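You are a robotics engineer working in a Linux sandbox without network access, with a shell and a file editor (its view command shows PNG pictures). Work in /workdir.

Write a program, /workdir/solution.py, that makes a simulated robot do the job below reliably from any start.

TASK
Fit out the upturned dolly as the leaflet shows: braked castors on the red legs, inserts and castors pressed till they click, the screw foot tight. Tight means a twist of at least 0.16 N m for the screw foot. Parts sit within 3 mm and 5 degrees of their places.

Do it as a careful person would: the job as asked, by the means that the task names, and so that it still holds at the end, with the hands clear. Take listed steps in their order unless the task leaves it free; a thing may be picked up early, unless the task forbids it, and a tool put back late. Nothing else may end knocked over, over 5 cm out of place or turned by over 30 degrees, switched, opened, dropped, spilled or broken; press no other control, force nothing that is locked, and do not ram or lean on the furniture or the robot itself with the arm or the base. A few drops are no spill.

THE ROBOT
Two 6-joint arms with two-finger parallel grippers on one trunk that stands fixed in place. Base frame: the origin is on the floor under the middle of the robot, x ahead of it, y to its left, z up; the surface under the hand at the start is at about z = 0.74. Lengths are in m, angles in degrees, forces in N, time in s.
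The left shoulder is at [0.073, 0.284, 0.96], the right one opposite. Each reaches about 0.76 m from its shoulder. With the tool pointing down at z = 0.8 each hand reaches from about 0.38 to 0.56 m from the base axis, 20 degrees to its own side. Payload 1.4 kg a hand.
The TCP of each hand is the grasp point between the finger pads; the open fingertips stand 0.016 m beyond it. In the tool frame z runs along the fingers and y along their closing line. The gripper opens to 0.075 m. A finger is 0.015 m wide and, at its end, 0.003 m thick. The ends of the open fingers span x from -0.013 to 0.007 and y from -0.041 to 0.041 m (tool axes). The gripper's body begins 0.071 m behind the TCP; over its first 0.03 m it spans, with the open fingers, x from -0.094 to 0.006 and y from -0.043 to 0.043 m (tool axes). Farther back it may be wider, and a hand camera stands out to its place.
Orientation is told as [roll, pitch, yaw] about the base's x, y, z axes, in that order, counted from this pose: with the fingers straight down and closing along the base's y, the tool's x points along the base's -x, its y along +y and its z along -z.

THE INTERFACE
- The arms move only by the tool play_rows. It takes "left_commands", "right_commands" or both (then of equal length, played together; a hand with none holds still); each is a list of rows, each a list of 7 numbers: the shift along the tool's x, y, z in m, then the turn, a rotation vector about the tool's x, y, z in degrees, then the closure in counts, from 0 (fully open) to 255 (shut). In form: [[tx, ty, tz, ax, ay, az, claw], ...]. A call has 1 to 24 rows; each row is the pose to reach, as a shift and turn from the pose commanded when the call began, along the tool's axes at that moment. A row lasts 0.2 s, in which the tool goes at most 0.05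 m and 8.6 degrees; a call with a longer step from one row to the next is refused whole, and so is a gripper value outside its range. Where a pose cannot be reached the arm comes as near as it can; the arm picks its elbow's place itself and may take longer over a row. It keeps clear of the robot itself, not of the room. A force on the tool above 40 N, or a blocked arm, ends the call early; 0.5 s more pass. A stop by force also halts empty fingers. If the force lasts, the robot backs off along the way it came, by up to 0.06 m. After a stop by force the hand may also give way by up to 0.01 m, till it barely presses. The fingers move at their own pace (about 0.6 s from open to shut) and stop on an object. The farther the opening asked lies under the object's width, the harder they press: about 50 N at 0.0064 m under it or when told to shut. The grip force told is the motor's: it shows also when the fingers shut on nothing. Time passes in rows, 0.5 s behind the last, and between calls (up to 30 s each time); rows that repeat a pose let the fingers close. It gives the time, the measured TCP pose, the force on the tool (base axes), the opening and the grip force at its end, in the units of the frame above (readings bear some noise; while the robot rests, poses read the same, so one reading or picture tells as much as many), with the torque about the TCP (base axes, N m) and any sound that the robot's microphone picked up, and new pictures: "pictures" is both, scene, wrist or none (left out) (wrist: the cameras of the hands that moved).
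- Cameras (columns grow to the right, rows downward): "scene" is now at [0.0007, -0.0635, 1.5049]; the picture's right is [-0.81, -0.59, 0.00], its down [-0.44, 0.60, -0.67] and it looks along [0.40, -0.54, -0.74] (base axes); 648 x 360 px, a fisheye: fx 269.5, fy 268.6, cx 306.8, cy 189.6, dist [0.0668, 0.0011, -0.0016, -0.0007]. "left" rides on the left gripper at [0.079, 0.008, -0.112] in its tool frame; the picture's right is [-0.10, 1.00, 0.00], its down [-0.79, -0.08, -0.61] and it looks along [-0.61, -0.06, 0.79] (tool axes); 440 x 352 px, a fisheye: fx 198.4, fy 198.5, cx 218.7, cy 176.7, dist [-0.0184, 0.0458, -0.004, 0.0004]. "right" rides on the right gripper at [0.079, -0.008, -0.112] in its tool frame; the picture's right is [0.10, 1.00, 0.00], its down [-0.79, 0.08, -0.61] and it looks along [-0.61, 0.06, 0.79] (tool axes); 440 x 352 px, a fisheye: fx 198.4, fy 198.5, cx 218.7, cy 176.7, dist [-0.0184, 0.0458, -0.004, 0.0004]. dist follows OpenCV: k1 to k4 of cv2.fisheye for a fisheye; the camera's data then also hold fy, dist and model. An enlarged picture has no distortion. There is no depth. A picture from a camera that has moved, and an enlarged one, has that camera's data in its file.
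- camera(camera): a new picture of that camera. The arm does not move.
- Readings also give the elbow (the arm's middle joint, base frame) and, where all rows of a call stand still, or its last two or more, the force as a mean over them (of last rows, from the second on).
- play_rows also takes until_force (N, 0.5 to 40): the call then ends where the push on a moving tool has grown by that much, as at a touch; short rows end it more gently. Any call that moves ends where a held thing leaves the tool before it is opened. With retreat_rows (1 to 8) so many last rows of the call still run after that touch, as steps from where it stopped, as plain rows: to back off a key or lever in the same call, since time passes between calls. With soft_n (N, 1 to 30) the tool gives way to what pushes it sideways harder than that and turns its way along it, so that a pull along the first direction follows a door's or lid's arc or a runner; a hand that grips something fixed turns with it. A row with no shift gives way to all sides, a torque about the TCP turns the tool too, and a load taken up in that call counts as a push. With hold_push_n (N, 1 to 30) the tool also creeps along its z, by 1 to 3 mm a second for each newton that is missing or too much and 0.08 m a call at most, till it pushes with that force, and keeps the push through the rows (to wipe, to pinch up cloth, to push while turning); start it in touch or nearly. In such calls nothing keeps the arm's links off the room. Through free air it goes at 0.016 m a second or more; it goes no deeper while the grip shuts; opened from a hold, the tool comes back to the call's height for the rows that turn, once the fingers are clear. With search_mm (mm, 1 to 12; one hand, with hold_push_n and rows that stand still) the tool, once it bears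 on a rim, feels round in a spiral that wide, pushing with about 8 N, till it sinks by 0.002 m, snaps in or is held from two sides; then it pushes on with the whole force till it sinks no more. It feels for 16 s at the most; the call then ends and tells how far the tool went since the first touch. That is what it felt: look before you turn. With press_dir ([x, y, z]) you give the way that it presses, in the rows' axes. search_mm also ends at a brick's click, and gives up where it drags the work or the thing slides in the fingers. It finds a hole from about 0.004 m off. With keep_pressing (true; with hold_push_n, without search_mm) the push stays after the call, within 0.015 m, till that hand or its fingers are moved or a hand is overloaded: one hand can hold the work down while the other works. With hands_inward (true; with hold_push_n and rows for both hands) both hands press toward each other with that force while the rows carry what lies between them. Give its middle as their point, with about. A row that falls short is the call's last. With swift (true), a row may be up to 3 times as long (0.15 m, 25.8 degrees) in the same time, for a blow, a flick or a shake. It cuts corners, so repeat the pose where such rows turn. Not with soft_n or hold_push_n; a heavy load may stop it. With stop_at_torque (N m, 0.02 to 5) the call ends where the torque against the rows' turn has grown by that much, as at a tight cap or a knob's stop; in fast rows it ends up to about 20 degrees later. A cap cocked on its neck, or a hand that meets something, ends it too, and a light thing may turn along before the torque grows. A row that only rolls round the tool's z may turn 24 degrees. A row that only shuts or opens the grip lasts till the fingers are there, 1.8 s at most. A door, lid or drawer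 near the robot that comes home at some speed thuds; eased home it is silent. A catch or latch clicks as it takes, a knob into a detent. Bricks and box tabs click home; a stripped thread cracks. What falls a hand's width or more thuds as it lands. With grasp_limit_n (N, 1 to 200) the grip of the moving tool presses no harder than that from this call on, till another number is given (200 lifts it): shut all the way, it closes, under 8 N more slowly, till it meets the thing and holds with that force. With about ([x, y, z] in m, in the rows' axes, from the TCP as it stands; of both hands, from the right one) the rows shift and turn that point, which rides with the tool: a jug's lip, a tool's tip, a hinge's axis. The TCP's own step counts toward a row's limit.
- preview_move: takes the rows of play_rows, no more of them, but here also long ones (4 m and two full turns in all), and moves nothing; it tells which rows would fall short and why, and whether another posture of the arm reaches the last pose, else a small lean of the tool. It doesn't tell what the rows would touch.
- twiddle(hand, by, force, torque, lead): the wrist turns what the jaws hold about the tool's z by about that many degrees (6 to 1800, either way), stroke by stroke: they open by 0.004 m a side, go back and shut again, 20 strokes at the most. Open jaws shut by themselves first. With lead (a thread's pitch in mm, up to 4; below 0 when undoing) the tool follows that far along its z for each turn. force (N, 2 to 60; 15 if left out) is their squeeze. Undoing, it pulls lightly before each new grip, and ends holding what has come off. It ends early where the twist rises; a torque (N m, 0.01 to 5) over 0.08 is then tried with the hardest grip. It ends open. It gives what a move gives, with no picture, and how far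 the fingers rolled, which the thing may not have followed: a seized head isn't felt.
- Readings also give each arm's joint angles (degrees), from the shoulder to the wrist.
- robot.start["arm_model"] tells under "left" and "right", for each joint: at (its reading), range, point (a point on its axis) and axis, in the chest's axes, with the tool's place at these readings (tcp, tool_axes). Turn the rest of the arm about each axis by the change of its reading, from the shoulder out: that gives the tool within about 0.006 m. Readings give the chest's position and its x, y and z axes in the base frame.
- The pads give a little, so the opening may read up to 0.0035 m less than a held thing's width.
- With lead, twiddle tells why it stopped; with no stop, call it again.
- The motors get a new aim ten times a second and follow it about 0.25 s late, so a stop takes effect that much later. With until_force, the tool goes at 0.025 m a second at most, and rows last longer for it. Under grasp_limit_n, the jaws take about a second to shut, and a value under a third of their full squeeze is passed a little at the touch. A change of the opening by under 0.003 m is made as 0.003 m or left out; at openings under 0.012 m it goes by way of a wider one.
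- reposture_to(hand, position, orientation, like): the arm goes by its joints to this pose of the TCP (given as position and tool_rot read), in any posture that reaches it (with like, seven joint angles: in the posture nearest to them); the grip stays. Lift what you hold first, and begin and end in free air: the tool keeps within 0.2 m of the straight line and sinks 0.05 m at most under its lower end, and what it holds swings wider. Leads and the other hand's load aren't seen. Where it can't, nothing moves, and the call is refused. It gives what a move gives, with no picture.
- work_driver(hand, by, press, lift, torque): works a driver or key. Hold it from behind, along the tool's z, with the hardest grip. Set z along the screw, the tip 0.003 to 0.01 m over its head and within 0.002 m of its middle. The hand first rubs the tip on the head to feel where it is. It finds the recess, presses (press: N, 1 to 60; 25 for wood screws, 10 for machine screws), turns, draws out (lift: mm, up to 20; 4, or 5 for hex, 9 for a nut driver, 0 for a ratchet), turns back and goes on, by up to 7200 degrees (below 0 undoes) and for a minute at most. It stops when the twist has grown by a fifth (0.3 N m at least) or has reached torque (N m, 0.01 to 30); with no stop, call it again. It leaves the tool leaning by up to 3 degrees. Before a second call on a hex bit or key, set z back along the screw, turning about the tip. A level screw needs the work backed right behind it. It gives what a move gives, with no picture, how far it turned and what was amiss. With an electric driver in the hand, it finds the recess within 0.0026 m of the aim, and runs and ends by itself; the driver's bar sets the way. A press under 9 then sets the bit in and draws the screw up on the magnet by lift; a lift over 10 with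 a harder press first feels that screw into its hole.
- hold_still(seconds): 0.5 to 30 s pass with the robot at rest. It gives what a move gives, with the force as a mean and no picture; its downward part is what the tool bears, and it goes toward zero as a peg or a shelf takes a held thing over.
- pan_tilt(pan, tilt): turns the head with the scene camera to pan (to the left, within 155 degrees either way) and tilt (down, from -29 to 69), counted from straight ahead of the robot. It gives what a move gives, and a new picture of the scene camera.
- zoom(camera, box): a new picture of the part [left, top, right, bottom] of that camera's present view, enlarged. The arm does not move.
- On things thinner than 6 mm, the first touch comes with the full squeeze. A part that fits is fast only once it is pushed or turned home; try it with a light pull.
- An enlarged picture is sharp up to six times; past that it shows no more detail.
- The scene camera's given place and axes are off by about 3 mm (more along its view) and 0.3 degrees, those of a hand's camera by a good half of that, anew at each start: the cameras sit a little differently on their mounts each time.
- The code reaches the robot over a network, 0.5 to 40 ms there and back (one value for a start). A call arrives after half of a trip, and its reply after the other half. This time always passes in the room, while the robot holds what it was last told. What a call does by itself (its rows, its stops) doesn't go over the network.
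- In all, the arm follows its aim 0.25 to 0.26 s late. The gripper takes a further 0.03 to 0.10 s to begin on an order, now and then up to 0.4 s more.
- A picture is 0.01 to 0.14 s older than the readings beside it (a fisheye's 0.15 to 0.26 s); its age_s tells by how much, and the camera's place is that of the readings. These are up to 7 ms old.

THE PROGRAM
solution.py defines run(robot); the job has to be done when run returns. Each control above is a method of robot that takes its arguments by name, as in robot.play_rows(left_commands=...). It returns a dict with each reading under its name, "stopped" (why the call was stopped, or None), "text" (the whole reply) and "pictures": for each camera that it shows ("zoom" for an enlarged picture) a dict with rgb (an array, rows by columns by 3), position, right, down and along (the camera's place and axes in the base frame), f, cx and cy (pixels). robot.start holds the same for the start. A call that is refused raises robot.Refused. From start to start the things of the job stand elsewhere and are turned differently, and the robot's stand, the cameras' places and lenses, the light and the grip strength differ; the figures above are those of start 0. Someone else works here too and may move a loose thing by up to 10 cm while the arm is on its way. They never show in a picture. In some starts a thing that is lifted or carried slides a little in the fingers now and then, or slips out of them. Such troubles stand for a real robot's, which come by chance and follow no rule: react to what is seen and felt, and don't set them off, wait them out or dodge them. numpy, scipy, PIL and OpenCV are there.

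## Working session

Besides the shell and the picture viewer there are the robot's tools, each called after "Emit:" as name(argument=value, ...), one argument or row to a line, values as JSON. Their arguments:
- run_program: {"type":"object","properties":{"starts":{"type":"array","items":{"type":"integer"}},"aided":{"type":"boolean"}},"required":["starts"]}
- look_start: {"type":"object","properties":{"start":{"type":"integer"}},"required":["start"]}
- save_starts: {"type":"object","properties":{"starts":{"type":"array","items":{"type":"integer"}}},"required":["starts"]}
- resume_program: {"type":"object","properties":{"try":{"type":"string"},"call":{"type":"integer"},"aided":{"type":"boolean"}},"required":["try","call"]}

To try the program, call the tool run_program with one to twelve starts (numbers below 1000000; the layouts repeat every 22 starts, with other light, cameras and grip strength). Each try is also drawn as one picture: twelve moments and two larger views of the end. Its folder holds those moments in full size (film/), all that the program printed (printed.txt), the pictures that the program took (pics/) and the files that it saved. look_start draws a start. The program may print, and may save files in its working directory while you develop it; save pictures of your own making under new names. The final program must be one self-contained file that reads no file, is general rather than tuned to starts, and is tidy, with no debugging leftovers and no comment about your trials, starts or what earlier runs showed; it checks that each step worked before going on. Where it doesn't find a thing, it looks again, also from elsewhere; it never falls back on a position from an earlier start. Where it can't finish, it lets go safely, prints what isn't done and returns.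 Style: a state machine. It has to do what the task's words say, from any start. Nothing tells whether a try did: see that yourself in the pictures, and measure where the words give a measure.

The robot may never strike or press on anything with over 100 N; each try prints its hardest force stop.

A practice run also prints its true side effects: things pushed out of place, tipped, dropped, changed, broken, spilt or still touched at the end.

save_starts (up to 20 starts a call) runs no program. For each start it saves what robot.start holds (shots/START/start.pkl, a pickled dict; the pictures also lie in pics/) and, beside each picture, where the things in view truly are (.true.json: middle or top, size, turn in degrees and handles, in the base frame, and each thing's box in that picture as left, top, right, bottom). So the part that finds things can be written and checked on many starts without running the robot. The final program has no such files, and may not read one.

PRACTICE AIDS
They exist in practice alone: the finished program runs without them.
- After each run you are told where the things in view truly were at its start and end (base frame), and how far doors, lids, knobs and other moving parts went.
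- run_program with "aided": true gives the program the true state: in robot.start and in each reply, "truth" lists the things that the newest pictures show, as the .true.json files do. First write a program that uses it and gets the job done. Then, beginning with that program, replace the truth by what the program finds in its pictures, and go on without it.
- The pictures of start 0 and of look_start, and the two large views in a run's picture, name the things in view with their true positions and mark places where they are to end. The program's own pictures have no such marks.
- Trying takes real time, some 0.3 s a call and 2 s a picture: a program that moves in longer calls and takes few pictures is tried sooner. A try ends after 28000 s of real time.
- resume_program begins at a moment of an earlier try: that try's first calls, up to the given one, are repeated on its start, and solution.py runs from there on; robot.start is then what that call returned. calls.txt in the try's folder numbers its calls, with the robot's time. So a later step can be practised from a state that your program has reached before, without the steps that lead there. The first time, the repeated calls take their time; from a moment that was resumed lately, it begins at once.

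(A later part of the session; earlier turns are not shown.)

```bash
cd /workdir && cat src/a_geometry.py src/b_vision.py
```

```text
import copy
import enum
import functools
import itertools

import cv2
import numpy as np
from scipy.ndimage import maximum_filter, maximum_filter1d
from scipy.spatial import ConvexHull
from scipy.spatial.transform import Rotation

MM = 0.001
DEG = np.pi / 180
X, Y, Z = np.eye(3)
TABLE = 0.74


# ---------------------------------------------------------------- rigid poses (4 x 4 matrices)

def pose(position=(0, 0, 0), axes=None):
    T = np.eye(4)
    T[:3, 3] = position
    if axes is not None:
        T[:3, :3] = axes
    return T


def shift(x=0.0, y=0.0, z=0.0):
    return pose((x, y, z))


def turn(axis, degrees):
    return pose(axes=cv2.Rodrigues(np.asarray(axis, float) * degrees * DEG)[0])


def inverse(T):
    return pose(-T[:3, :3].T @ T[:3, 3], T[:3, :3].T)


def carry(T, points):
    return np.asarray(points) @ T[:3, :3].T + T[:3, 3]


def to_pose(step):
    """The pose of a six-vector: a shift, then a rotation vector in radians."""
    return pose(step[:3], cv2.Rodrigues(np.array(step[3:], float))[0])


def to_step(T):
    return np.r_[T[:3, 3], Rotation.from_matrix(T[:3, :3]).as_rotvec()]


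def adjoint(T):
    """Turns a small step in T's frame into the same motion as a step in the outer frame."""
    axes = T[:3, :3]
    return np.block([[axes, np.cross(T[:3, 3], axes.T).T], [np.zeros((3, 3)), axes]])


def apart(A, B):
    """Distance (m) and angle (degrees) between two poses."""
    step = to_step(inverse(A) @ B)
    return np.linalg.norm(step[:3]), np.linalg.norm(step[3:]) / DEG


def heading(T):
    return np.arctan2(T[1, 0], T[0, 0]) / DEG


def wrap(angle, period=360.0):
    return (angle + period / 2) % period - period / 2


def unit(v):
    return v / np.maximum(np.linalg.norm(v, axis=-1, keepdims=True), 1e-12)


def dot(a, b):
    return np.einsum("...i,...i->...", a, b)


def squared(axes):
    u, _, v = np.linalg.svd(axes)
    return u @ v


def belief(mm, degrees):
    """Information matrix of a pose that is known to so many millimetres and degrees, axis by axis."""
    return np.diag(np.r_[np.broadcast_to(mm, 3) * MM, np.broadcast_to(degrees, 3) * DEG] ** -2.0)


# ---------------------------------------------------------------- pictures and the fitting of shapes

FISHEYE_SHIFT = 0.33    # pixels by which a fisheye picture lies off its enlargements


def camera_pose(picture):
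    return pose(picture["position"], squared(np.column_stack([picture[k] for k in ("right", "down", "along")])))


class View:
    """A picture with its lens and the pose of its camera."""

    def __init__(self, picture, camera=None):
        self.rgb = np.ascontiguousarray(picture["rgb"])
        self.focal = np.array([picture["f"], picture.get("fy", picture["f"])], float)
        self.centre = np.array([picture["cx"], picture["cy"]], float)
        self.bend = np.array(picture["dist"], float) if picture.get("dist") is not None else None
        if self.bend is not None:
            self.centre -= FISHEYE_SHIFT
        self.camera = camera_pose(picture) if camera is None else camera
        self.size = np.array(self.rgb.shape[1::-1])
        self.levels = {}

    def taken_from(self, camera):
        other = copy.copy(self)
        other.camera = camera
        return other

    def _stretch(self, angle):
        a, k = angle * angle, self.bend
        return 1 + a * (k[0] + a * (k[1] + a * (k[2] + a * k[3])))

    def pixels(self, points):
        local = (points - self.camera[:3, 3]) @ self.camera[:3, :3]
        if self.bend is None:
            scale = 1 / np.maximum(local[..., 2], 1e-4)
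        else:
            radius = np.maximum(np.hypot(local[..., 0], local[..., 1]), 1e-9)
            angle = np.arctan2(radius, local[..., 2])
            scale = angle * self._stretch(np.minimum(angle, 1.4)) / radius
        return self.centre + self.focal * local[..., :2] * scale[..., None]

    def rays(self, pixels):
        flat = (np.asarray(pixels, float) - self.centre) / self.focal
        radius = np.maximum(np.linalg.norm(flat, axis=-1, keepdims=True), 1e-9)
        angle = np.arctan(radius)
        if self.bend is not None:
            for _ in range(8):
                angle = radius / self._stretch(angle)
        return np.concatenate([flat / radius * np.sin(angle), np.cos(angle)], -1) @ self.camera[:3, :3].T

    def at_height(self, pixels, z):
        rays, eye = self.rays(pixels), self.camera[:3, 3]
        return eye + rays * (z - eye[2]) / np.minimum(rays[..., 2:], -1e-3)

    def shows(self, pixels, border=3):
        inside = np.all((pixels >= border) & (pixels <= self.size - 1 - border), axis=-1)
        if self.bend is not None:
            inside &= np.linalg.norm((pixels - self.centre) / self.focal, axis=-1) < 1.1
        return inside

    def sample(self, pixels, blur):
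        """Colours between the pixels of the smoothed picture."""
        if blur not in self.levels:
            self.levels[blur] = cv2.GaussianBlur(self.rgb.astype(np.float32), (0, 0), blur)
        pixels = pixels.astype(np.float32)
        return cv2.remap(self.levels[blur], pixels[..., 0], pixels[..., 1], cv2.INTER_LINEAR,
                         borderMode=cv2.BORDER_REPLICATE)


# How the logarithms of red, green and blue differ from their surroundings; last, the worth of any difference.
TINTS = {"blue": (-0.5, 0.0, 0.5, 0), "red": (0.55, -0.55, 0.0, 0), "yellow": (0.2, 0.25, -0.45, 0),
         "black": (-0.3, -0.2, -0.1, 0), "white": (-0.3, 0.2, 0.9, 0), "grey": (-0.6, 0.0, 0.6, 0.25),
         "light": (0.2, 0.2, 0.2, 0), "wood": (1.5, -0.6, -1.1, 0), "steel": (0, 0, 0, 0.4), None: (0, 0, 0, 0)}


class Solid:
    """A convex body, less an optional convex hole."""

    def __init__(self, corners, tint=None, hole=None, grow=0.0):
        self.corners, self.tint, self.hole, self.grow = np.asarray(corners, float), tint, hole, grow
        self.planes = np.unique(ConvexHull(self.corners).equations.round(6), axis=0)

    def moved(self, T, grow=None):
        other = Solid.__new__(Solid)
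        other.corners, other.tint = carry(T, self.corners), self.tint
        other.planes, other.grow = self.planes @ inverse(T), self.grow if grow is None else grow
        other.hole = self.hole and self.hole.moved(T)
        return other

    def span(self, eye, rays):
        """Where rays enter and leave, in units of the rays."""
        slope = rays @ self.planes[:, :3].T
        slope[np.abs(slope) < 1e-12] = 1e-12
        t = -(self.planes[:, :3] @ eye + self.planes[:, 3] - self.grow) / slope
        return np.where(slope < 0, t, -np.inf).max(1), np.where(slope > 0, t, np.inf).min(1)

    def first_hit(self, eye, rays):
        enter, leave = self.span(eye, rays)
        if self.hole is not None:
            start, end = self.hole.span(eye, rays)
            enter = np.where((start <= enter) & (enter < end), end, enter)
        return np.where((enter < leave) & (enter > 0), enter, np.inf)

    def distance(self, points):
        """A lower bound of the points' distance, negative inside."""
        return (points @ self.planes[:, :3].T + self.planes[:, 3]).max(-1)


def section(half, radius, spacing):
    """Points, outward normals and tangents round a rectangle with rounded corners."""
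    core = np.broadcast_to(half, 2) - radius
    points, normals = [], []
    for k, sign in enumerate(((1, 1), (-1, 1), (-1, -1), (1, -1))):
        corner = core * sign
        count = int(round(radius * np.pi / 2 / spacing))
        for angle in (k + (np.arange(count) + 0.5) / max(count, 1)) * np.pi / 2:
            normals.append((np.cos(angle), np.sin(angle)))
            points.append(corner + radius * np.array(normals[-1]))
        normal = np.array([np.cos((k + 1) * np.pi / 2), np.sin((k + 1) * np.pi / 2)])
        along = np.array([-normal[1], normal[0]])
        length = 2 * core[k % 2]
        count = int(round(length / spacing))
        for s in (np.arange(count) + 0.5) / max(count, 1):
            normals.append(normal)
            points.append(corner + radius * normal + along * length * s)
    points, normals = (np.pad(np.array(a), ((0, 0), (0, 1))) for a in (points, normals))
    return points, normals, np.cross(Z, normals)


def prism(rings):
    """Corners of a body with the given (z, half width, corner radius) sections."""
    corners = []
    for z, half, radius in rings:
        count = 4 if radius > 4 * MM else 1
        for k, sign in enumerate(((1, 1), (-1, 1), (-1, -1), (1, -1))):
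            for angle in (k + np.arange(count + 1) / count) * np.pi / 2:
                corner = (np.broadcast_to(half, 2) - radius) * sign
                corners.append((corner[0] + radius * np.cos(angle), corner[1] + radius * np.sin(angle), z))
    return np.array(corners)


class Shape:
    """A rigid thing as the camera sees it: convex solids, and points along its edges.

    An edge point has a tangent, the normals of the two faces that meet there, a rounding radius, the tint
    of its outline, and the tint of its first face against the second where both are seen."""

    def __init__(self, spacing=2 * MM):
        self.spacing, self.solids, self.rows, self.tints = spacing, [], [], []

    def edge(self, T, points, tangents, first, second, radius, tint, crease=None):
        n = len(points)
        vectors = [np.broadcast_to(v, (n, 3)) @ T[:3, :3].T for v in (tangents, first, second)]
        keys = [np.broadcast_to(TINTS[name], (n, 4)) for name in (tint, crease)]
        self.rows.append(np.column_stack([carry(T, points), *vectors, *keys, np.full(n, radius)]))
        self.tints += [tint] * n

    def line(self, T, a, b, first, second, radius, tint, crease=None):
        a, b = np.asarray(a, float), np.asarray(b, float)
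        count = max(1, int(round(np.linalg.norm(b - a) / self.spacing)))
        points = a + (b - a) * (np.arange(count)[:, None] + 0.5) / count
        self.edge(T, points, unit(b - a), first, second, radius, tint, crease)

    def body(self, T, profile, tint, ends=(True, True), soft=0.0, hole=None, creases=None):
        """A convex body along z through (z, half width, corner radius) sections, its rims rounded by soft.

        creases gives a tint for the sections whose rim shows against the body itself."""
        self.solids.append(Solid(prism(profile), tint, hole and Solid(prism(hole)), -0.35 * MM).moved(T))
        slopes = [unit(np.array([b[0] - a[0], np.mean(a[1]) - np.mean(b[1])]))
                  for a, b in zip(profile, profile[1:])]
        slopes = [np.array([0.0, -1.0])] + slopes + [np.array([0.0, 1.0])]
        for k, (z, half, radius) in enumerate(profile):
            last = k == len(profile) - 1
            if (k == 0 and not ends[0]) or (last and not ends[1]):
                continue
            points, normals, tangents = section(half, radius, self.spacing)
            lower, upper = (normals * s[0] + Z * s[1] for s in slopes[k:k + 2])
            core = points + Z * z - soft * (lower + upper) / (1 + dot(lower, upper))[:, None]
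            self.edge(T, core, tangents, upper, lower, soft, tint, (creases or {}).get(k))
        for (z0, half, radius), (z1, other, _) in zip(profile, profile[1:]):
            if np.allclose(half, other):
                for sx, sy in itertools.product((-1, 1), repeat=2):
                    x, y = (np.broadcast_to(half, 2) - radius) * (sx, sy)
                    self.line(T, (x, y, z0), (x, y, z1), sx * X, sy * Y, radius, tint)
        return self

    def plate(self, T, corners, thickness, tint):
        """A flat convex polygon (corners anticlockwise in x and y) from z = 0 to its thickness."""
        corners = np.pad(np.asarray(corners, float), ((0, 0), (0, 1)))
        self.solids.append(Solid(np.r_[corners, corners + Z * thickness], None, None, -0.2 * MM).moved(T))
        for a, b in zip(corners, np.roll(corners, -1, 0)):
            for z, face in ((0.0, -Z), (thickness, Z)):
                self.line(T, a + Z * z, b + Z * z, face, unit(np.cross(b - a, Z)), 0.0, tint)
        return self

    def mouth(self, T, half, radius, tint, crease, flare=0.0):
        """The rim of a hole that opens toward z; flare is the slope of the face round it."""
        points, normals, tangents = section(half, radius, self.spacing)
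        self.edge(T, points, tangents, unit(Z - flare * normals), -normals, 0.0, tint, crease)
        return self

    def squashed(self, direction, ratio):
        """The shape with its extent along a direction changed by a ratio."""
        other, A = copy.copy(self), np.eye(3) + (ratio - 1) * np.outer(direction, direction)
        other.rows = [np.column_stack([rows[:, :3] @ A, rows[:, 3:]]) for rows in self.rows]
        other.solids = [Solid(s.corners @ A, s.tint, s.hole and Solid(s.hole.corners @ A), s.grow) for s in self.solids]
        return other

    def outline(self, T, view, blockers):
        """The edge points that a view shows of the shape at pose T, in the shape's frame.

        Gives the points, their pixels, the directions across the edges in the picture and the tints."""
        if len(self.rows) > 1:
            self.rows = [np.vstack(self.rows)]
        rows = self.rows[0]
        back = inverse(T)
        eye = carry(back, view.camera[:3, 3])
        core, tangent, first, second = (rows[:, k:k + 3] for k in (0, 3, 6, 9))
        radius = rows[:, 20:]
        sight = eye - core
        facing = dot(first, sight) > radius[:, 0], dot(second, sight) > radius[:, 0]
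        creased = facing[0] & facing[1] & rows[:, 16:20].any(1)
        across = sight - tangent * dot(sight, tangent)[:, None]
        lean = radius / np.maximum(np.linalg.norm(across, axis=1, keepdims=True), 1e-6)
        out = unit(np.cross(tangent, sight))
        out *= np.sign(dot(out, np.where(creased[:, None], second - first, first + second)))[:, None]
        normal = np.where(creased[:, None], unit(first + second),
                          out * np.sqrt(np.maximum(1 - lean ** 2, 0)) + unit(across) * lean)
        points = core + radius * normal
        pixels = view.pixels(carry(T, points))
        steep = np.abs(dot(tangent, unit(sight))) < 0.97
        keep = np.flatnonzero(((facing[0] != facing[1]) | creased) & steep & view.shows(pixels))
        points, pixels, out, tangent, creased = (a[keep] for a in (points, pixels, out, tangent, creased))
        tints = np.array(self.tints, object)[keep]
        keys = np.where(creased[:, None], rows[keep, 16:20], rows[keep, 12:16])
        seen = np.ones(len(keep), bool)
        rays, beside = points - eye, points + out * 0.8 * MM - eye
        for solid in self.solids + [s.moved(back) for s in blockers]:
            seen &= solid.first_hit(eye, rays) > 0.997
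            if solid.tint is not None:
                alike = np.flatnonzero((tints == solid.tint) & ~creased & seen)
                seen[alike] = np.isinf(solid.first_hit(eye, beside[alike]))
        points, pixels, out, tangent, keys = (a[seen] for a in (points, pixels, out, tangent, keys))
        along = unit(view.pixels(carry(T, points + tangent * 1e-4)) - pixels)
        normals = along[:, ::-1] * (1, -1)
        normals *= np.sign(dot(normals, view.pixels(carry(T, points + out * 1e-4)) - pixels))[:, None]
        return points, pixels, normals, keys


def edge_profiles(view, pixels, normals, keys, reach):
    """Contrast of the expected tint across each edge point, within reach pixels."""
    stride = 0.5 if reach <= 5 else 1.0 if reach <= 14 else 2.0
    blur = 0.6 if reach <= 5 else stride
    pad = 3 if stride < 1 else 2
    count = int(np.ceil(reach / stride))
    offsets = np.arange(-count - pad, count + pad + 1) * stride
    grid = pixels[:, None] + offsets[:, None] * normals[:, None]
    side = 1.5 * (normals[:, ::-1] * (1, -1))[:, None]
    colours = sum(view.sample(grid + k * side, blur) for k in (-1, 0, 1)) / 3
    tone = np.log(colours + 6.0)
    change = tone[:, :-2 * pad] - tone[:, 2 * pad:]
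    contrast = dot(change, keys[:, None, :3]) + keys[:, 3:] * np.linalg.norm(change, axis=-1)
    return offsets[pad:-pad], np.where(view.shows(grid[:, pad:-pad], 1), contrast, 0.0), colours


def find_edges(view, pixels, normals, keys, reach):
    """Offset in pixels and strength (0 to 1) of the likeliest edge near each point."""
    offsets, contrast, colours = edge_profiles(view, pixels, normals, keys, reach)
    peak = np.zeros(contrast.shape, bool)
    peak[:, 1:-1] = (contrast[:, 1:-1] >= contrast[:, :-2]) & (contrast[:, 1:-1] > contrast[:, 2:])
    strength = np.clip((contrast - 0.04) / 0.16, 0, 1) * peak
    best = np.argmax(strength * (contrast + 0.1) * np.exp(-0.7 * (offsets / reach) ** 2), axis=1)
    rows = np.arange(len(best))
    pad = (colours.shape[1] - len(offsets)) // 2
    window = colours[rows[:, None], best[:, None] + np.arange(2 * pad + 1)]
    fall = np.maximum(-np.diff(dot(window, (window[:, 0] - window[:, -1])[:, None]), axis=1), 0) ** 2 + 1e-9
    middle = fall @ (np.arange(2 * pad) - pad + 0.5) / fall.sum(1)
    return offsets[best] + middle * (offsets[1] - offsets[0]), strength[rows, best]


class Fit:
    """The outcome of a fit: pose, its information matrix, and how much of the outline was found."""

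    def __init__(self, T, information, found, expected, error):
        self.T, self.information, self.found, self.error = T, information, found, error
        self.share = found / max(expected, 1)

    def good(self, share=0.55, found=25):
        return self.share >= share and self.found >= found


def edge_system(shape, T, view, blockers, reach):
    """Edge offsets in pixels, their strengths and their derivatives by a step of the shape."""
    points, pixels, normals, keys = shape.outline(T, view, blockers)
    if len(points) == 0:
        return np.zeros(0), np.zeros(0), np.zeros((0, 6)), np.zeros(0)
    world = carry(T, points)
    slope = np.column_stack([dot(view.pixels(world + 1e-5 * T[:3, k]) - pixels, normals) / 1e-5
                             for k in range(3)])
    scale = np.linalg.norm(slope, axis=1) * MM
    offsets, strength = find_edges(view, pixels, normals, keys, max(2.5, reach * np.median(scale)))
    return offsets, strength, np.column_stack([slope, np.cross(points, slope)]), scale


def fit_shape(shape, guess, views, prior, reaches=(4, 2, 1, 0.6), blockers=(), start=None):
    """Pose of a shape from its edges in some views; reaches are the shrinking search widths in mm."""
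    T = guess if start is None else start
    for reach in reaches:
        parts = [edge_system(shape, T, view, blockers, reach) for view in views]
        offsets, strength, slopes, scale = (np.concatenate(a) for a in zip(*parts))
        noise = np.hypot(0.3, 0.12 * scale)
        width = np.maximum(0.4 * reach * scale, 2.0 * noise)
        pull = to_step(inverse(T) @ guess)
        step = np.zeros(6)
        for k in range(6):
            misses = offsets - slopes @ step
            weights = strength / (1 + (misses / width / (2 if k == 0 else 1)) ** 2) ** 2 / (8 * noise ** 2)
            information = slopes.T @ (slopes * weights[:, None])
            step = np.linalg.solve(information + prior, slopes.T @ (weights * offsets) + prior @ pull)
        T = T @ to_pose(step)
    misses = np.abs(offsets - slopes @ step)
    hits = (strength > 0.3) & (misses < np.maximum(1.0, 0.4 * scale))
    error = float(np.sqrt(np.mean((misses / scale)[hits] ** 2))) if hits.any() else np.inf
    return Fit(T, information, int(hits.sum()), len(hits), error)


def slide_to_match(shape, T, view, blockers, reach, slack=0.0):
    """The swing about the camera (up to reach mm at the shape) that best lays the shape on the picture.

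    Gives how well it then matches, with edges counted up to slack mm away, and the swung pose."""
    points, pixels, normals, keys = shape.outline(T, view, blockers)
    if len(points) < 10:
        return 0.0, T
    middle, eye = pixels.mean(0), view.camera[:3, 3]
    scale = MM / np.linalg.norm(np.diff(view.rays([middle, middle + 0.707]), axis=0))
    scale /= np.linalg.norm(carry(T, points.mean(0)) - eye)
    reach *= scale
    offsets, contrast, _ = edge_profiles(view, pixels, normals, keys, 1.42 * reach)
    stride = offsets[1] - offsets[0]
    strength = maximum_filter1d(np.clip(contrast / 0.3, 0, 1), 1 + 2 * int(slack * scale / stride), axis=1)
    line = np.linspace(-reach, reach, min(2 * int(reach / stride) + 1, 41))
    moves = np.stack(np.meshgrid(line, line), -1).reshape(-1, 2)
    index = np.clip(np.rint((normals @ moves.T - offsets[0]) / stride).astype(int), 0, len(offsets) - 1)
    score = np.take_along_axis(strength, index, 1).sum(0) * (1 - 0.05 * dot(moves, moves) / reach ** 2)
    a, b = view.rays([middle, middle + moves[score.argmax()]])
    return score.max() / (len(points) + 10), pose(eye) @ to_pose(np.r_[0, 0, 0, np.cross(a, b)]) @ pose(-eye) @ T
```

```bash
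cd /workdir && cat src/c_arm.py src/d_things.py
```

```text
# ---------------------------------------------------------------- the arm

LINKS = np.array([(0, 0, 0), (0.02, 0, 0), (0, 0, 0.264), (-0.06, 0, 0.245), (0, 0, 0.074), (0, 0, 0)])
TOOL = np.array([0.044, 0, 0.1663])
JOINT_AXES = (2, 1, 1, 1, 0, 2)
JOINT_LOW = np.array([-148.0, -88, 2, -88, -88, -118])
JOINT_HIGH = np.array([148.0, 118, 175, 88, 88, 118])
MASSES = ((1, 1.4, (0, 0, 0.132)), (2, 1.0, (-0.03, 0, 0.122)), (3, 0.8, (0, 0, 0)), (5, 0.8, (0, 0, 0.066)))
SERVO_GIVE = 1 / (np.array([80.0, 80, 80, 10, 10, 10]) * DEG)    # degrees per N m
FRICTION = np.array([0.2, 0.5, 0.5, 0.38, 0.25, 0.3])            # degrees that a joint trails its aim
TREMOR = FRICTION * (1, 1, -1, 1, 1, 1)
FLIPPED = np.diag([-1.0, 1, -1])
OPENING = 0.075


def link_poses(q):
    """Poses of the six links and the tool in the arm's own frame, for one set of joint angles or many."""
    q = np.asarray(q, float) * DEG
    T, poses = np.eye(4), []
    for k, axis in enumerate(JOINT_AXES):
        joint = np.broadcast_to(pose(LINKS[k]), q.shape[:-1] + (4, 4)).copy()
        a, b = (axis + 1) % 3, (axis + 2) % 3
        joint[..., a, a] = joint[..., b, b] = np.cos(q[..., k])
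        joint[..., b, a] = np.sin(q[..., k])
        joint[..., a, b] = -joint[..., b, a]
        T = T @ joint
        poses.append(T)
    return poses + [T @ pose(TOOL)]


def joint_angles(T):
    """Joint angles for tool poses in the arm's own frame; NaN where the arm is too short."""
    axes = T[..., :3, :3]
    wrist = T[..., :3, 3] - axes @ TOOL
    out = unit(wrist * (1, 1, 0))
    pitch = np.arctan2(dot(axes[..., 2], out), axes[..., 2, 2]) % (2 * np.pi)
    reach = dot(wrist, out) - LINKS[1, 0] - LINKS[4, 2] * np.sin(pitch)
    rise = wrist[..., 2] - LINKS[4, 2] * np.cos(pitch)
    upper, fore = np.linalg.norm(LINKS[2:4], axis=1)
    cosine = (reach ** 2 + rise ** 2 - upper ** 2 - fore ** 2) / (2 * upper * fore)
    bend = np.arccos(np.where(np.abs(cosine) <= 1, cosine, np.nan))
    shoulder = np.arctan2(reach, rise) - np.arctan2(fore * np.sin(bend), upper + fore * np.cos(bend))
    elbow = bend + np.arctan2(-LINKS[3, 0], LINKS[3, 2])
    ahead = out * np.cos(pitch)[..., None] - Z * np.sin(pitch)[..., None]
    return np.stack([np.arctan2(out[..., 1], out[..., 0]), shoulder, elbow, pitch - shoulder - elbow,
                     -np.arcsin(np.clip(dot(axes[..., 2], np.cross(Z, out)), -1, 1)),
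                     -np.arctan2(dot(axes[..., 1], ahead), dot(axes[..., 0], ahead))], -1) / DEG


def joint_room(q):
    """Degrees left to the nearest joint limit or to the outstretched elbow; negative beyond."""
    room = np.minimum(q - JOINT_LOW - (0, 0, 22, 0, 0, 0), JOINT_HIGH - q).min(-1)
    return np.nan_to_num(room, nan=-90.0)


def joint_torques(poses, point, force, last=5):
    """Torques that a force at a point on link number last puts on the joints."""
    return np.stack([dot(poses[k][..., :3, axis], np.cross(point - poses[k][..., :3, 3], force)) * (k <= last)
                     for k, axis in enumerate(JOINT_AXES)], -1)


def weight_torques(q):
    poses = link_poses(q)
    return sum(joint_torques(poses, (poses[k] @ (*centre, 1))[..., :3], -9.81 * mass * Z, k)
               for k, mass, centre in MASSES)


def shaken(q):
    """Aims that swing round q less and less, which leaves no joint stuck to one side by its friction."""
    return [q + swing * TREMOR for swing in (1.4, -1.2, 1.0, -0.8, 0.6, 0.0)]


class Arm:
    """One arm as its motors know it: readings, and the aim that the rows are counted from."""

    def __init__(self, robot, side):
        self.robot, self.side, self.claw, self.clicked = robot, side, 0.0, False
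        self.chest = pose(robot.start["chest position"], squared(np.array(robot.start["chest axes"]).T))
        self.base = self.chest @ shift(0.06, 0.3 if side == "left" else -0.3)
        self.note(robot.start)
        self.aim = self.q
        self.mount = inverse(self.reading) @ camera_pose(robot.start["pictures"][side])

    def note(self, reply):
        self.reply = reply
        axes = Rotation.from_euler("xyz", reply[self.side + "_tool_rot"], degrees=True).as_matrix() @ FLIPPED
        self.reading = pose(reply[self.side + "_position"], axes)
        self.q = joint_angles(inverse(self.base) @ self.reading)
        self.width = reply[self.side + "_width"]
        self.twist = reply[self.side + "_ft_torque"][2]
        self.force = np.array(reply[self.side + "_ft_force"])
        self.clicked |= any(line.startswith("heard") and ("snap" in line or "click" in line)
                            for line in reply.get("text", "").splitlines())
        return reply

    def anchor(self, q=None):
        """Gives the arm an aim in absolute terms, after a call that has shifted it by an unknown amount."""
        self.aim = self.q if q is None else q
        T = self.base @ link_poses(self.aim)[-1]
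        angles = Rotation.from_matrix(T[:3, :3] @ FLIPPED).as_euler("xyz", degrees=True)
        self.note(self.robot.reposture_to(hand=self.side, position=T[:3, 3].tolist(), orientation=angles.tolist()))

    def play(self, aims, **options):
        """Plays one row for each set of joint angles, with more rows between those that lie too far apart."""
        path = [self.aim]
        for q in aims:
            distance, angle = apart(*link_poses([path[-1], q])[-1])
            path += list(np.linspace(path[-1], q, int(max(distance / 0.046, angle / 8.2)) + 2)[1:])
        for k in range(1, len(path), 21):
            part = path[k:k + 21]
            steps = [to_step(T) for T in inverse(link_poses(self.aim)[-1]) @ link_poses(part)[-1]]
            rows = [[*map(float, s[:3]), *map(float, s[3:] / DEG), self.claw] for s in steps]
            if k + 21 < len(path):
                reply = self.robot.play_rows(**{self.side + "_commands": rows}, **{**options, "pictures": "none"})
            else:
                reply = self.robot.play_rows(**{self.side + "_commands": rows}, **options)
            self.aim = part[-1]
            if self.note(reply)["stopped"]:
                break
        return self.reply


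class Calibration:
    """Where the hand and its camera truly are, and the dolly: a Kalman filter fed with views of the dolly.

    The state holds the joints' zero errors and their sag under load, the errors of the arm's base and of the
    camera's mount, and the dolly's place and heading."""

    SPREAD = np.r_[0.7, 0.6, 0.6, 2.5, 2.0, 2.5, 0.02, 0.05, 0.1, 0.4, 0.4, 0.4,
                   np.array([12, 8, 5]) * MM, np.array([0.2, 0.3, 0.05]) * DEG,
                   np.full(3, 0.6 * MM), np.full(3, 0.2 * DEG), 5 * MM, 5 * MM, 0.4]

    def __init__(self, arm):
        self.arm = arm
        self.state = np.r_[np.zeros(6), 0.05, 0.04, 0.1, 0.8, 1.2, 0.8, np.zeros(15)]
        self.doubt = np.diag(self.SPREAD ** 2)

    def put_dolly(self, T, mm, degrees):
        """Allows for the dolly having been moved to about that pose."""
        self.state[-3:] = T[0, 3], T[1, 3], heading(T)
        self.doubt[-3:, -3:] += np.diag([mm * MM, mm * MM, degrees]) ** 2

    def base(self, state=None):
        return self.arm.base @ to_pose((self.state if state is None else state)[12:18])

    def links(self, q, state=None):
        state = self.state if state is None else state
        return [self.base(state) @ T for T in link_poses(q + state[:6] + state[6:12] * weight_torques(q))]

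    def tool(self, q=None, state=None):
        return self.links(self.arm.q if q is None else q, state)[-1]

    def mount(self, state=None):
        return self.arm.mount @ to_pose((self.state if state is None else state)[18:24])

    def camera(self, q=None, state=None):
        return self.tool(q, state) @ self.mount(state)

    def dolly(self, state=None):
        x, y, angle = (self.state if state is None else state)[-3:]
        return shift(x, y, TABLE) @ turn(Z, angle)

    def joints(self, T):
        """The readings at which the tool truly has these poses."""
        true = q = joint_angles(inverse(self.base()) @ T)
        for _ in range(2):
            q = true - self.state[:6] - self.state[6:12] * weight_torques(q)
        return q

    def _slopes(self, q, state):
        """How a view's pose of the dolly changes with the state, and the scatter that the state leaves open."""
        nudges = np.diag(self.SPREAD * 1e-3)
        back = inverse(self.dolly(state)) @ self.camera(q, state)
        slopes = np.column_stack([to_step(back @ inverse(self.camera(q, state + n)) @ self.dolly(state + n))
                                  for n in nudges]) / nudges.diagonal()
        lever = adjoint(back @ inverse(self.mount()))
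        return slopes, lever @ np.linalg.inv(belief(0.4, 0.12)) @ lever.T

    def dolly_belief(self, q):
        slopes, scatter = self._slopes(q, self.state)
        return np.linalg.inv(slopes @ self.doubt @ slopes.T + scatter)

    def surprise(self, q, seen, information):
        """How far a view's pose of the dolly lies off the expected one, in squared standard deviations."""
        miss = to_step(inverse(self.dolly()) @ self.camera(q) @ seen)
        spread = np.linalg.inv(self.dolly_belief(q)) + np.linalg.inv(information / 4 + belief(50, 20))
        return miss @ np.linalg.solve(spread, miss)

    def learn(self, q, seen, information):
        """Takes in the dolly's pose as the camera saw it at the readings q."""
        state = self.state
        for _ in range(3):
            slopes, scatter = self._slopes(q, state)
            scatter = scatter + np.linalg.inv(information / 4 + belief(50, 20))
            gain = self.doubt @ slopes.T @ np.linalg.inv(slopes @ self.doubt @ slopes.T + scatter)
            miss = to_step(inverse(self.dolly(state)) @ self.camera(q, state) @ seen)
            state = self.state + gain @ (miss + slopes @ (state - self.state))
        self.state, self.doubt = state, self.doubt - gain @ slopes @ self.doubt


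# ---------------------------------------------------------------- the things of the job (sizes in mm)
# A part's origin is where it bears on its seat, and it goes in along its -z.

I = np.eye(4)
RAIL_END, RAIL_Y, LEG_X, LEG_TOP, BOSS_TOP, TUBE = 160, 90, 122, 65, 55, 12.5
RACK_TOP, RACK_SLOTS = 30, (-124, -62, 0, 62, 124)


def at(x=0.0, y=0.0, z=0.0):
    return shift(x * MM, y * MM, z * MM)


def sections(*rows):
    """Sections of a body from rows of (z, half width, corner radius), or of (z, radius) where it is round."""
    return [tuple(np.array(v) * MM for v in (row[0], row[1], row[-1])) for row in rows]


def box(x, y, z, T=I):
    """A box for the collision checks, from its extents: its pose and half sizes."""
    low, high = np.array([x, y, z], float).T
    return T @ at(*(low + high) / 2), (high - low) / 2 * MM


def dolly_shape():
    shape, tube = Shape(3 * MM), (TUBE, 3.5)
    for sy in (-1, 1):
        shape.body(at(0, sy * RAIL_Y, TUBE) @ turn(Y, 90), sections((-RAIL_END, *tube), (RAIL_END, *tube)), "blue",
                   ends=(False, False))
        for sx in (-1, 1):
            end = at(sx * RAIL_END, sy * RAIL_Y, TUBE) @ turn(Y, 90 * sx)
            shape.mouth(end, 10.5 * MM, 0.8 * MM, "light", "light")
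            points, normals, tangents = section(TUBE * MM, 3.5 * MM, shape.spacing)
            shape.edge(end, points, tangents, normals, Z, 0, None, "blue")
            top = normals @ end[2, :3] > 0.9
            shape.edge(end, points[top], tangents[top], normals[top], Z, 0, "blue")
            leg = at(sx * LEG_X, sy * RAIL_Y)
            shape.body(leg, sections((2 * TUBE, TUBE, 2.3), (LEG_TOP, TUBE, 2.3)), "red" if sx > 0 else "blue",
                       ends=(False, True))
            shape.mouth(leg @ at(z=LEG_TOP), 10.5 * MM, 0.8 * MM, "light", "light")
    for x in (-75, 0, 75):
        shape.body(at(x, 0, TUBE) @ turn(X, 90), sections((-74.5, *tube), (74.5, *tube)), "blue", ends=(False, False))
    shape.body(I, sections((2 * TUBE, 10.5), (BOSS_TOP, 10.5)), "light", ends=(False, True))
    return shape.mouth(at(z=BOSS_TOP), 5 * MM, 5 * MM, "light", "light")


def buffer_shape():
    shape = Shape(1 * MM)
    shape.body(I, sections((-14, 8.6, 2), (-10, 10.4, 2), (0, 10.4, 2)), "black", ends=(True, False))
    return shape.body(I, sections((0, 12.45, 1.5), (13.5, 12.45, 1.5), (16, 9.85, 1.5)), "black")


def foot_shape():
    shape = Shape(1.5 * MM)
    shape.body(I, sections((-20, 4), (-18, 5), (0, 5)), "steel", ends=(True, False))
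    shape.body(I, sections((0, 8.2), (6, 8.2)), "steel")
    shape.body(I, sections((6, 5), (54, 5)), "steel", ends=(False, False))
    shape.solids.append(Solid(prism(sections((54.3, 19.2), (65.7, 19.2)))))
    angle = np.arange(96)[:, None] * np.pi / 48
    lobes = (20 + 0.75 * np.cos(8 * angle)) * (X * np.cos(angle) + Y * np.sin(angle)) * MM
    tangents = unit(np.roll(lobes, -1, 0) - np.roll(lobes, 1, 0))
    shape.edge(at(z=66), lobes, tangents, Z, np.cross(tangents, Z), 0, "black", "light")
    shape.edge(at(z=54), lobes, tangents, np.cross(tangents, Z), -Z, 0, "black")
    return shape


def ring_shape():
    shape = Shape(1.5 * MM)
    shape.body(I, sections((0, 25), (3, 28), (13, 28), (16, 25)), "yellow", creases={2: "light"},
               hole=sections((-1, 13.85, 1), (17, 13.85, 1)))
    for face in (at(z=14.4), at(z=1.6) @ turn(X, 180)):
        shape.mouth(face, 13.15 * MM, 2.2 * MM, "yellow", "light", flare=1)
    return shape


def insert_shape():
    shape = Shape(1 * MM)
    shape.body(I, sections((-21, 9.1, 1), (-19, 10.3, 1), (0, 10.3, 1)), "white", ends=(True, False))
    shape.body(I, sections((0, 12.5, 1.9), (10, 12.5, 1.9), (11, 11.5, 1.9)), "white",
               hole=sections((-1, 6.5), (13, 6.5)))
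    return shape.mouth(at(z=9.3), 5.7 * MM, 5.7 * MM, "light", "light", flare=1)


def castor_shape(braked):
    shape = Shape(1.5 * MM)
    shape.body(I, sections((-22, 4), (-20, 5), (0, 5)), "steel", ends=(True, False))
    shape.body(I, sections((0, 18), (10, 18), (12, 16)), "steel", creases={1: "steel", 2: "steel"})
    wheel = at(14.3, 0, 42) @ turn(X, 90)
    shape.body(wheel, sections((-9, 22), (-6, 25), (6, 25), (9, 22)), "grey")
    fork = np.array([(-16, 11), (17, 11), (23.8, 42), (19.3, 49.2), (9.3, 49.2), (4.8, 42)]) * MM
    for side, y in ((0, 13), (180, -11.3)):
        shape.body(wheel @ turn(X, side), sections((8, 15.2), (9.3, 15.2)), "light", ends=(False, True),
                   creases={1: "light"})
        shape.plate(at(y=y) @ turn(X, 90), fork, 1.7 * MM, "steel")
    if braked:
        shape.body(at(45.5, 0, 17) @ turn(Y, 77), sections((-28, (2, 10.5), 1), (0, (2, 10.5), 1)), "red",
                   ends=(False, True))
    return shape


def finger_shape():
    """The outlines of the wide open fingers, in the tool's frame."""
    shape = Shape(1.5 * MM)
    outer = np.array([(7, 41.05, 14), (7, 43.15, 2), (7, 45.25, -10), (7, 53.55, -30)])
    inner = np.array([(6, 36.95, 15), (-8, 38.15, 15), (-20, 38.45, 2), (-34, 39.65, -12), (-50, 40.95, -28)])
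    tip = np.array([(7, 38, 16.6), (7, 40.5, 16.6)])
    for side in (-1, 1):
        for line, faces in ((outer, (X, side * Y)), (inner, (-side * Y, unit(Z - X / 2))), (tip, (X, Z))):
            points = line * (1, side, 1) * MM
                shape.line(I, a, b, *faces, 0, "black")
    return shape


def pinch(T, tilt):
    """The tool's pose with its pads on T's z axis, leaning by tilt, and its lowest corner at T's level."""
    leaning = turn(Y, -tilt) @ pose(axes=FLIPPED) @ at(z=-12)
    corners = carry(leaning, np.array([(7, 0, 16), (-8, 0, 16)]) * MM)
    return T @ shift(z=-corners[:, 2].min()) @ leaning


def upright_grips(level, yaws, tilts, width, T=I):
    """Grips as (pose of the tool in the part's frame, width between the pads)."""
    return [(T @ pinch(at(z=level) @ turn(Z, yaw), tilt), width) for yaw in yaws for tilt in tilts]


def edge_grips(behind, width):
    """Grips on a lying buffer with the fingers' straight edge so far behind its shoulder."""
    grips = []
    for side, tilt in itertools.product(SQUARE, (-20, -10, 0, 10, 20, 30, 40)):
        grip = pinch(at(z=-9 + max(tilt, 0) / 4), tilt)
        (x0, _, z0), (x1, _, z1) = carry(grip, np.array([(7, 0, 16), (7, 0, -20)]) * MM)
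        edge = min(x0, np.interp(TUBE * MM, (z0, z1), (x0, x1)))
        grips.append((turn(Z, side) @ turn(Y, -90) @ shift(behind * MM - edge) @ grip, width))
    return grips


def turning_grips():
    """Grips on a lying buffer from every side, by which it can be laid down anew."""
    return [grip for side in SQUARE for x, yaws, width in ((6, (0,), 25), (8, (180,), 25), (1, (90, 270), 30))
            for grip in upright_grips(-8, yaws, (0, 15, 30, 40, 47), width, turn(Z, side) @ turn(Y, -90) @ at(x))]


class Kind:
    """A sort of thing: its looks, its bulk, and for a part how it lies, is held and goes in.

    Pokes are like grips, with the fingertips behind the part to push it home."""

    def __init__(self, name, shape, colour, boxes, rests=(I,), turns=(0,), grips=(), pokes=(), depth=0, squeeze=200,
                 soft=False, clicks=False, likeness=0.55):
        self.name, self.shape, self.colour, self.boxes, self.rests = name, shape, colour, boxes, rests
        self.turns = np.array([turn(Z, angle) for angle in turns])
        self.grips, self.widths = np.array([g[0] for g in grips]), np.array([g[1] for g in grips]) * MM
        self.pokes, self.poke_widths = np.array([g[0] for g in pokes]), np.array([g[1] for g in pokes]) * MM
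        self.depth, self.squeeze, self.soft, self.clicks, self.likeness = depth * MM, squeeze, soft, clicks, likeness
        grid = np.array(list(itertools.product((-1, 0, 1), repeat=3)))
        self.points = np.vstack([carry(T, half * grid) for T, half in boxes])
        self.middle = (self.points.min(0) + self.points.max(0)) / 2
        self.radius = np.linalg.norm(self.points - self.middle, axis=1).max()

    def balls(self, T=I):
        return np.pad(carry(T, self.points), ((0, 0), (0, 1)))


def castor_kind(name, braked):
    boxes = [box((-5, 5), (-5, 5), (-22, 0)), box((-18, 18), (-18, 18), (0, 12)), box((-13, 24), (-15, 15), (12, 49)),
             box((-10, 39), (-9, 9), (32, 52)), box((-3, 31), (-9, 9), (20, 66))]
    return Kind(name, castor_shape(braked), "grey", boxes + [box((18, 46), (-11, 11), (9, 19))] * braked, rests=[],
                grips=upright_grips(31, (90, 270), (-15, 0, 15, 30, 45), 50, at(14.3)),
                pokes=upright_grips(66.5, (0, 180), (0,), 4, at(14.3)), depth=22, clicks=True)


SQUARE = (0, 90, 180, 270)
WIDE = (-TUBE, TUBE)
DOLLY = Kind("dolly", dolly_shape(), "blue",
             [box((-RAIL_END, RAIL_END), WIDE, (0, 25), at(y=y)) for y in (-RAIL_Y, RAIL_Y)]
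             + [box(WIDE, (-RAIL_Y, RAIL_Y), (0, 25), at(x)) for x in (-75, 0, 75)]
             + [box(WIDE, WIDE, (0, LEG_TOP), at(x, y)) for x in (-LEG_X, LEG_X) for y in (-RAIL_Y, RAIL_Y)]
             + [box((-11, 11), (-11, 11), (0, BOSS_TOP))],
             grips=[g for x in (-75, 75) for g in upright_grips(7, (90, 270), (0,), 25, at(x))])
RACK = Kind("rack", Shape(4 * MM).body(I, sections((0, (33, 153), 0.5), (RACK_TOP, (33, 153), 0.5)), "wood"), "wood",
            [box((-33, 33), (-153, 153), (0, RACK_TOP))], turns=(0, 180), likeness=0.33)
LEAFLET = Kind("leaflet", Shape(8 * MM).plate(turn(Y, -60), np.array([(0, -210), (297, -210), (297, 210), (0, 210)]) * MM,
                                              0.5 * MM, "white"), "white",
               [box((0, 297), (-210, 210), (-30, 2), turn(Y, -60))])
BUFFER = Kind("end buffer", buffer_shape(), "black", [box(WIDE, WIDE, (0, 16)), box((-10, 10), (-10, 10), (-14, 0))],
              rests=[at(z=TUBE) @ turn(Y, 90)], turns=SQUARE, grips=edge_grips(2.5, 25) + turning_grips(),
              pokes=edge_grips(16, 13), depth=14, squeeze=20, soft=True)
FOOT = Kind("screw foot", foot_shape(), "black",
            [box((-5, 5), (-5, 5), (-20, 0)), box((-8, 8), (-8, 8), (0, 54)), box((-19, 19), (-19, 19), (54, 66))],
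            rests=[], turns=range(0, 360, 45), grips=upright_grips(50, range(0, 360, 45), (0,), 42), depth=20,
            squeeze=20)
RING = Kind("bumper ring", ring_shape(), "yellow",
            [box((-26, 26), (-11, 11), (0, 16), turn(Z, angle)) for angle in (0, 45, 90, 135)], turns=SQUARE,
            grips=upright_grips(3, range(0, 360, 15), (0, 15, 30, 40), 56),
            pokes=upright_grips(16, SQUARE, (0,), 36), depth=40, squeeze=7, soft=True)
INSERT = Kind("leg insert", insert_shape(), "white", [box(WIDE, WIDE, (0, 11)), box((-10, 10), (-10, 10), (-21, 0))],
              rests=[at(z=21)], turns=SQUARE, grips=upright_grips(4.5, SQUARE, (-15, 0, 15, 30, 45), 25),
              pokes=upright_grips(11, SQUARE, (0,), 15), depth=21, clicks=True)
PLAIN, BRAKED = castor_kind("plain castor", False), castor_kind("braked castor", True)
PARTS = (BUFFER, FOOT, RING, INSERT, PLAIN, BRAKED)
FINGERS = finger_shape()


class Thing:
    """A thing on the table; a part that has been fitted has a seat."""

    def __init__(self, kind, T):
        self.kind, self.T, self.seat = kind, T, None

    def middle(self):
        return carry(self.T, self.kind.middle)

    def solids(self):
        return [solid.moved(self.T, 1.5 * MM) for solid in self.kind.shape.solids]


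class Seat:
    """A place on the dolly that takes a part."""

    def __init__(self, kind, T, where):
        self.kind, self.T, self.where = kind, T, where
        self.part, self.fast, self.done = None, False, False    # fast: the part has clicked or is tight


def leaflet_steps():
    """The seats in the dolly's frame (red legs toward +x), step by step as the leaflet shows them."""
    corners = [(sx, sy, f"{'red' if sx > 0 else 'blue'} corner {k + 1}") for sx in (-1, 1)
               for k, sy in enumerate((-1, 1))]

    def on_legs(kind, z, ends=(-1, 1)):
        return [Seat(kind, at(sx * LEG_X, sy * RAIL_Y, z), where) for sx, sy, where in corners if sx in ends]

    def in_rails(end):
        return [Seat(BUFFER, at(sx * RAIL_END, sy * RAIL_Y, TUBE) @ turn(Y, 90 * sx), where)
                for sx, sy, where in corners if sx == end]

    return [in_rails(1), in_rails(-1), [Seat(FOOT, at(z=BOSS_TOP), "middle boss")], on_legs(RING, 2 * TUBE),
            on_legs(INSERT, LEG_TOP), on_legs(PLAIN, LEG_TOP + 11, (-1,)), on_legs(BRAKED, LEG_TOP + 11, (1,))]
```

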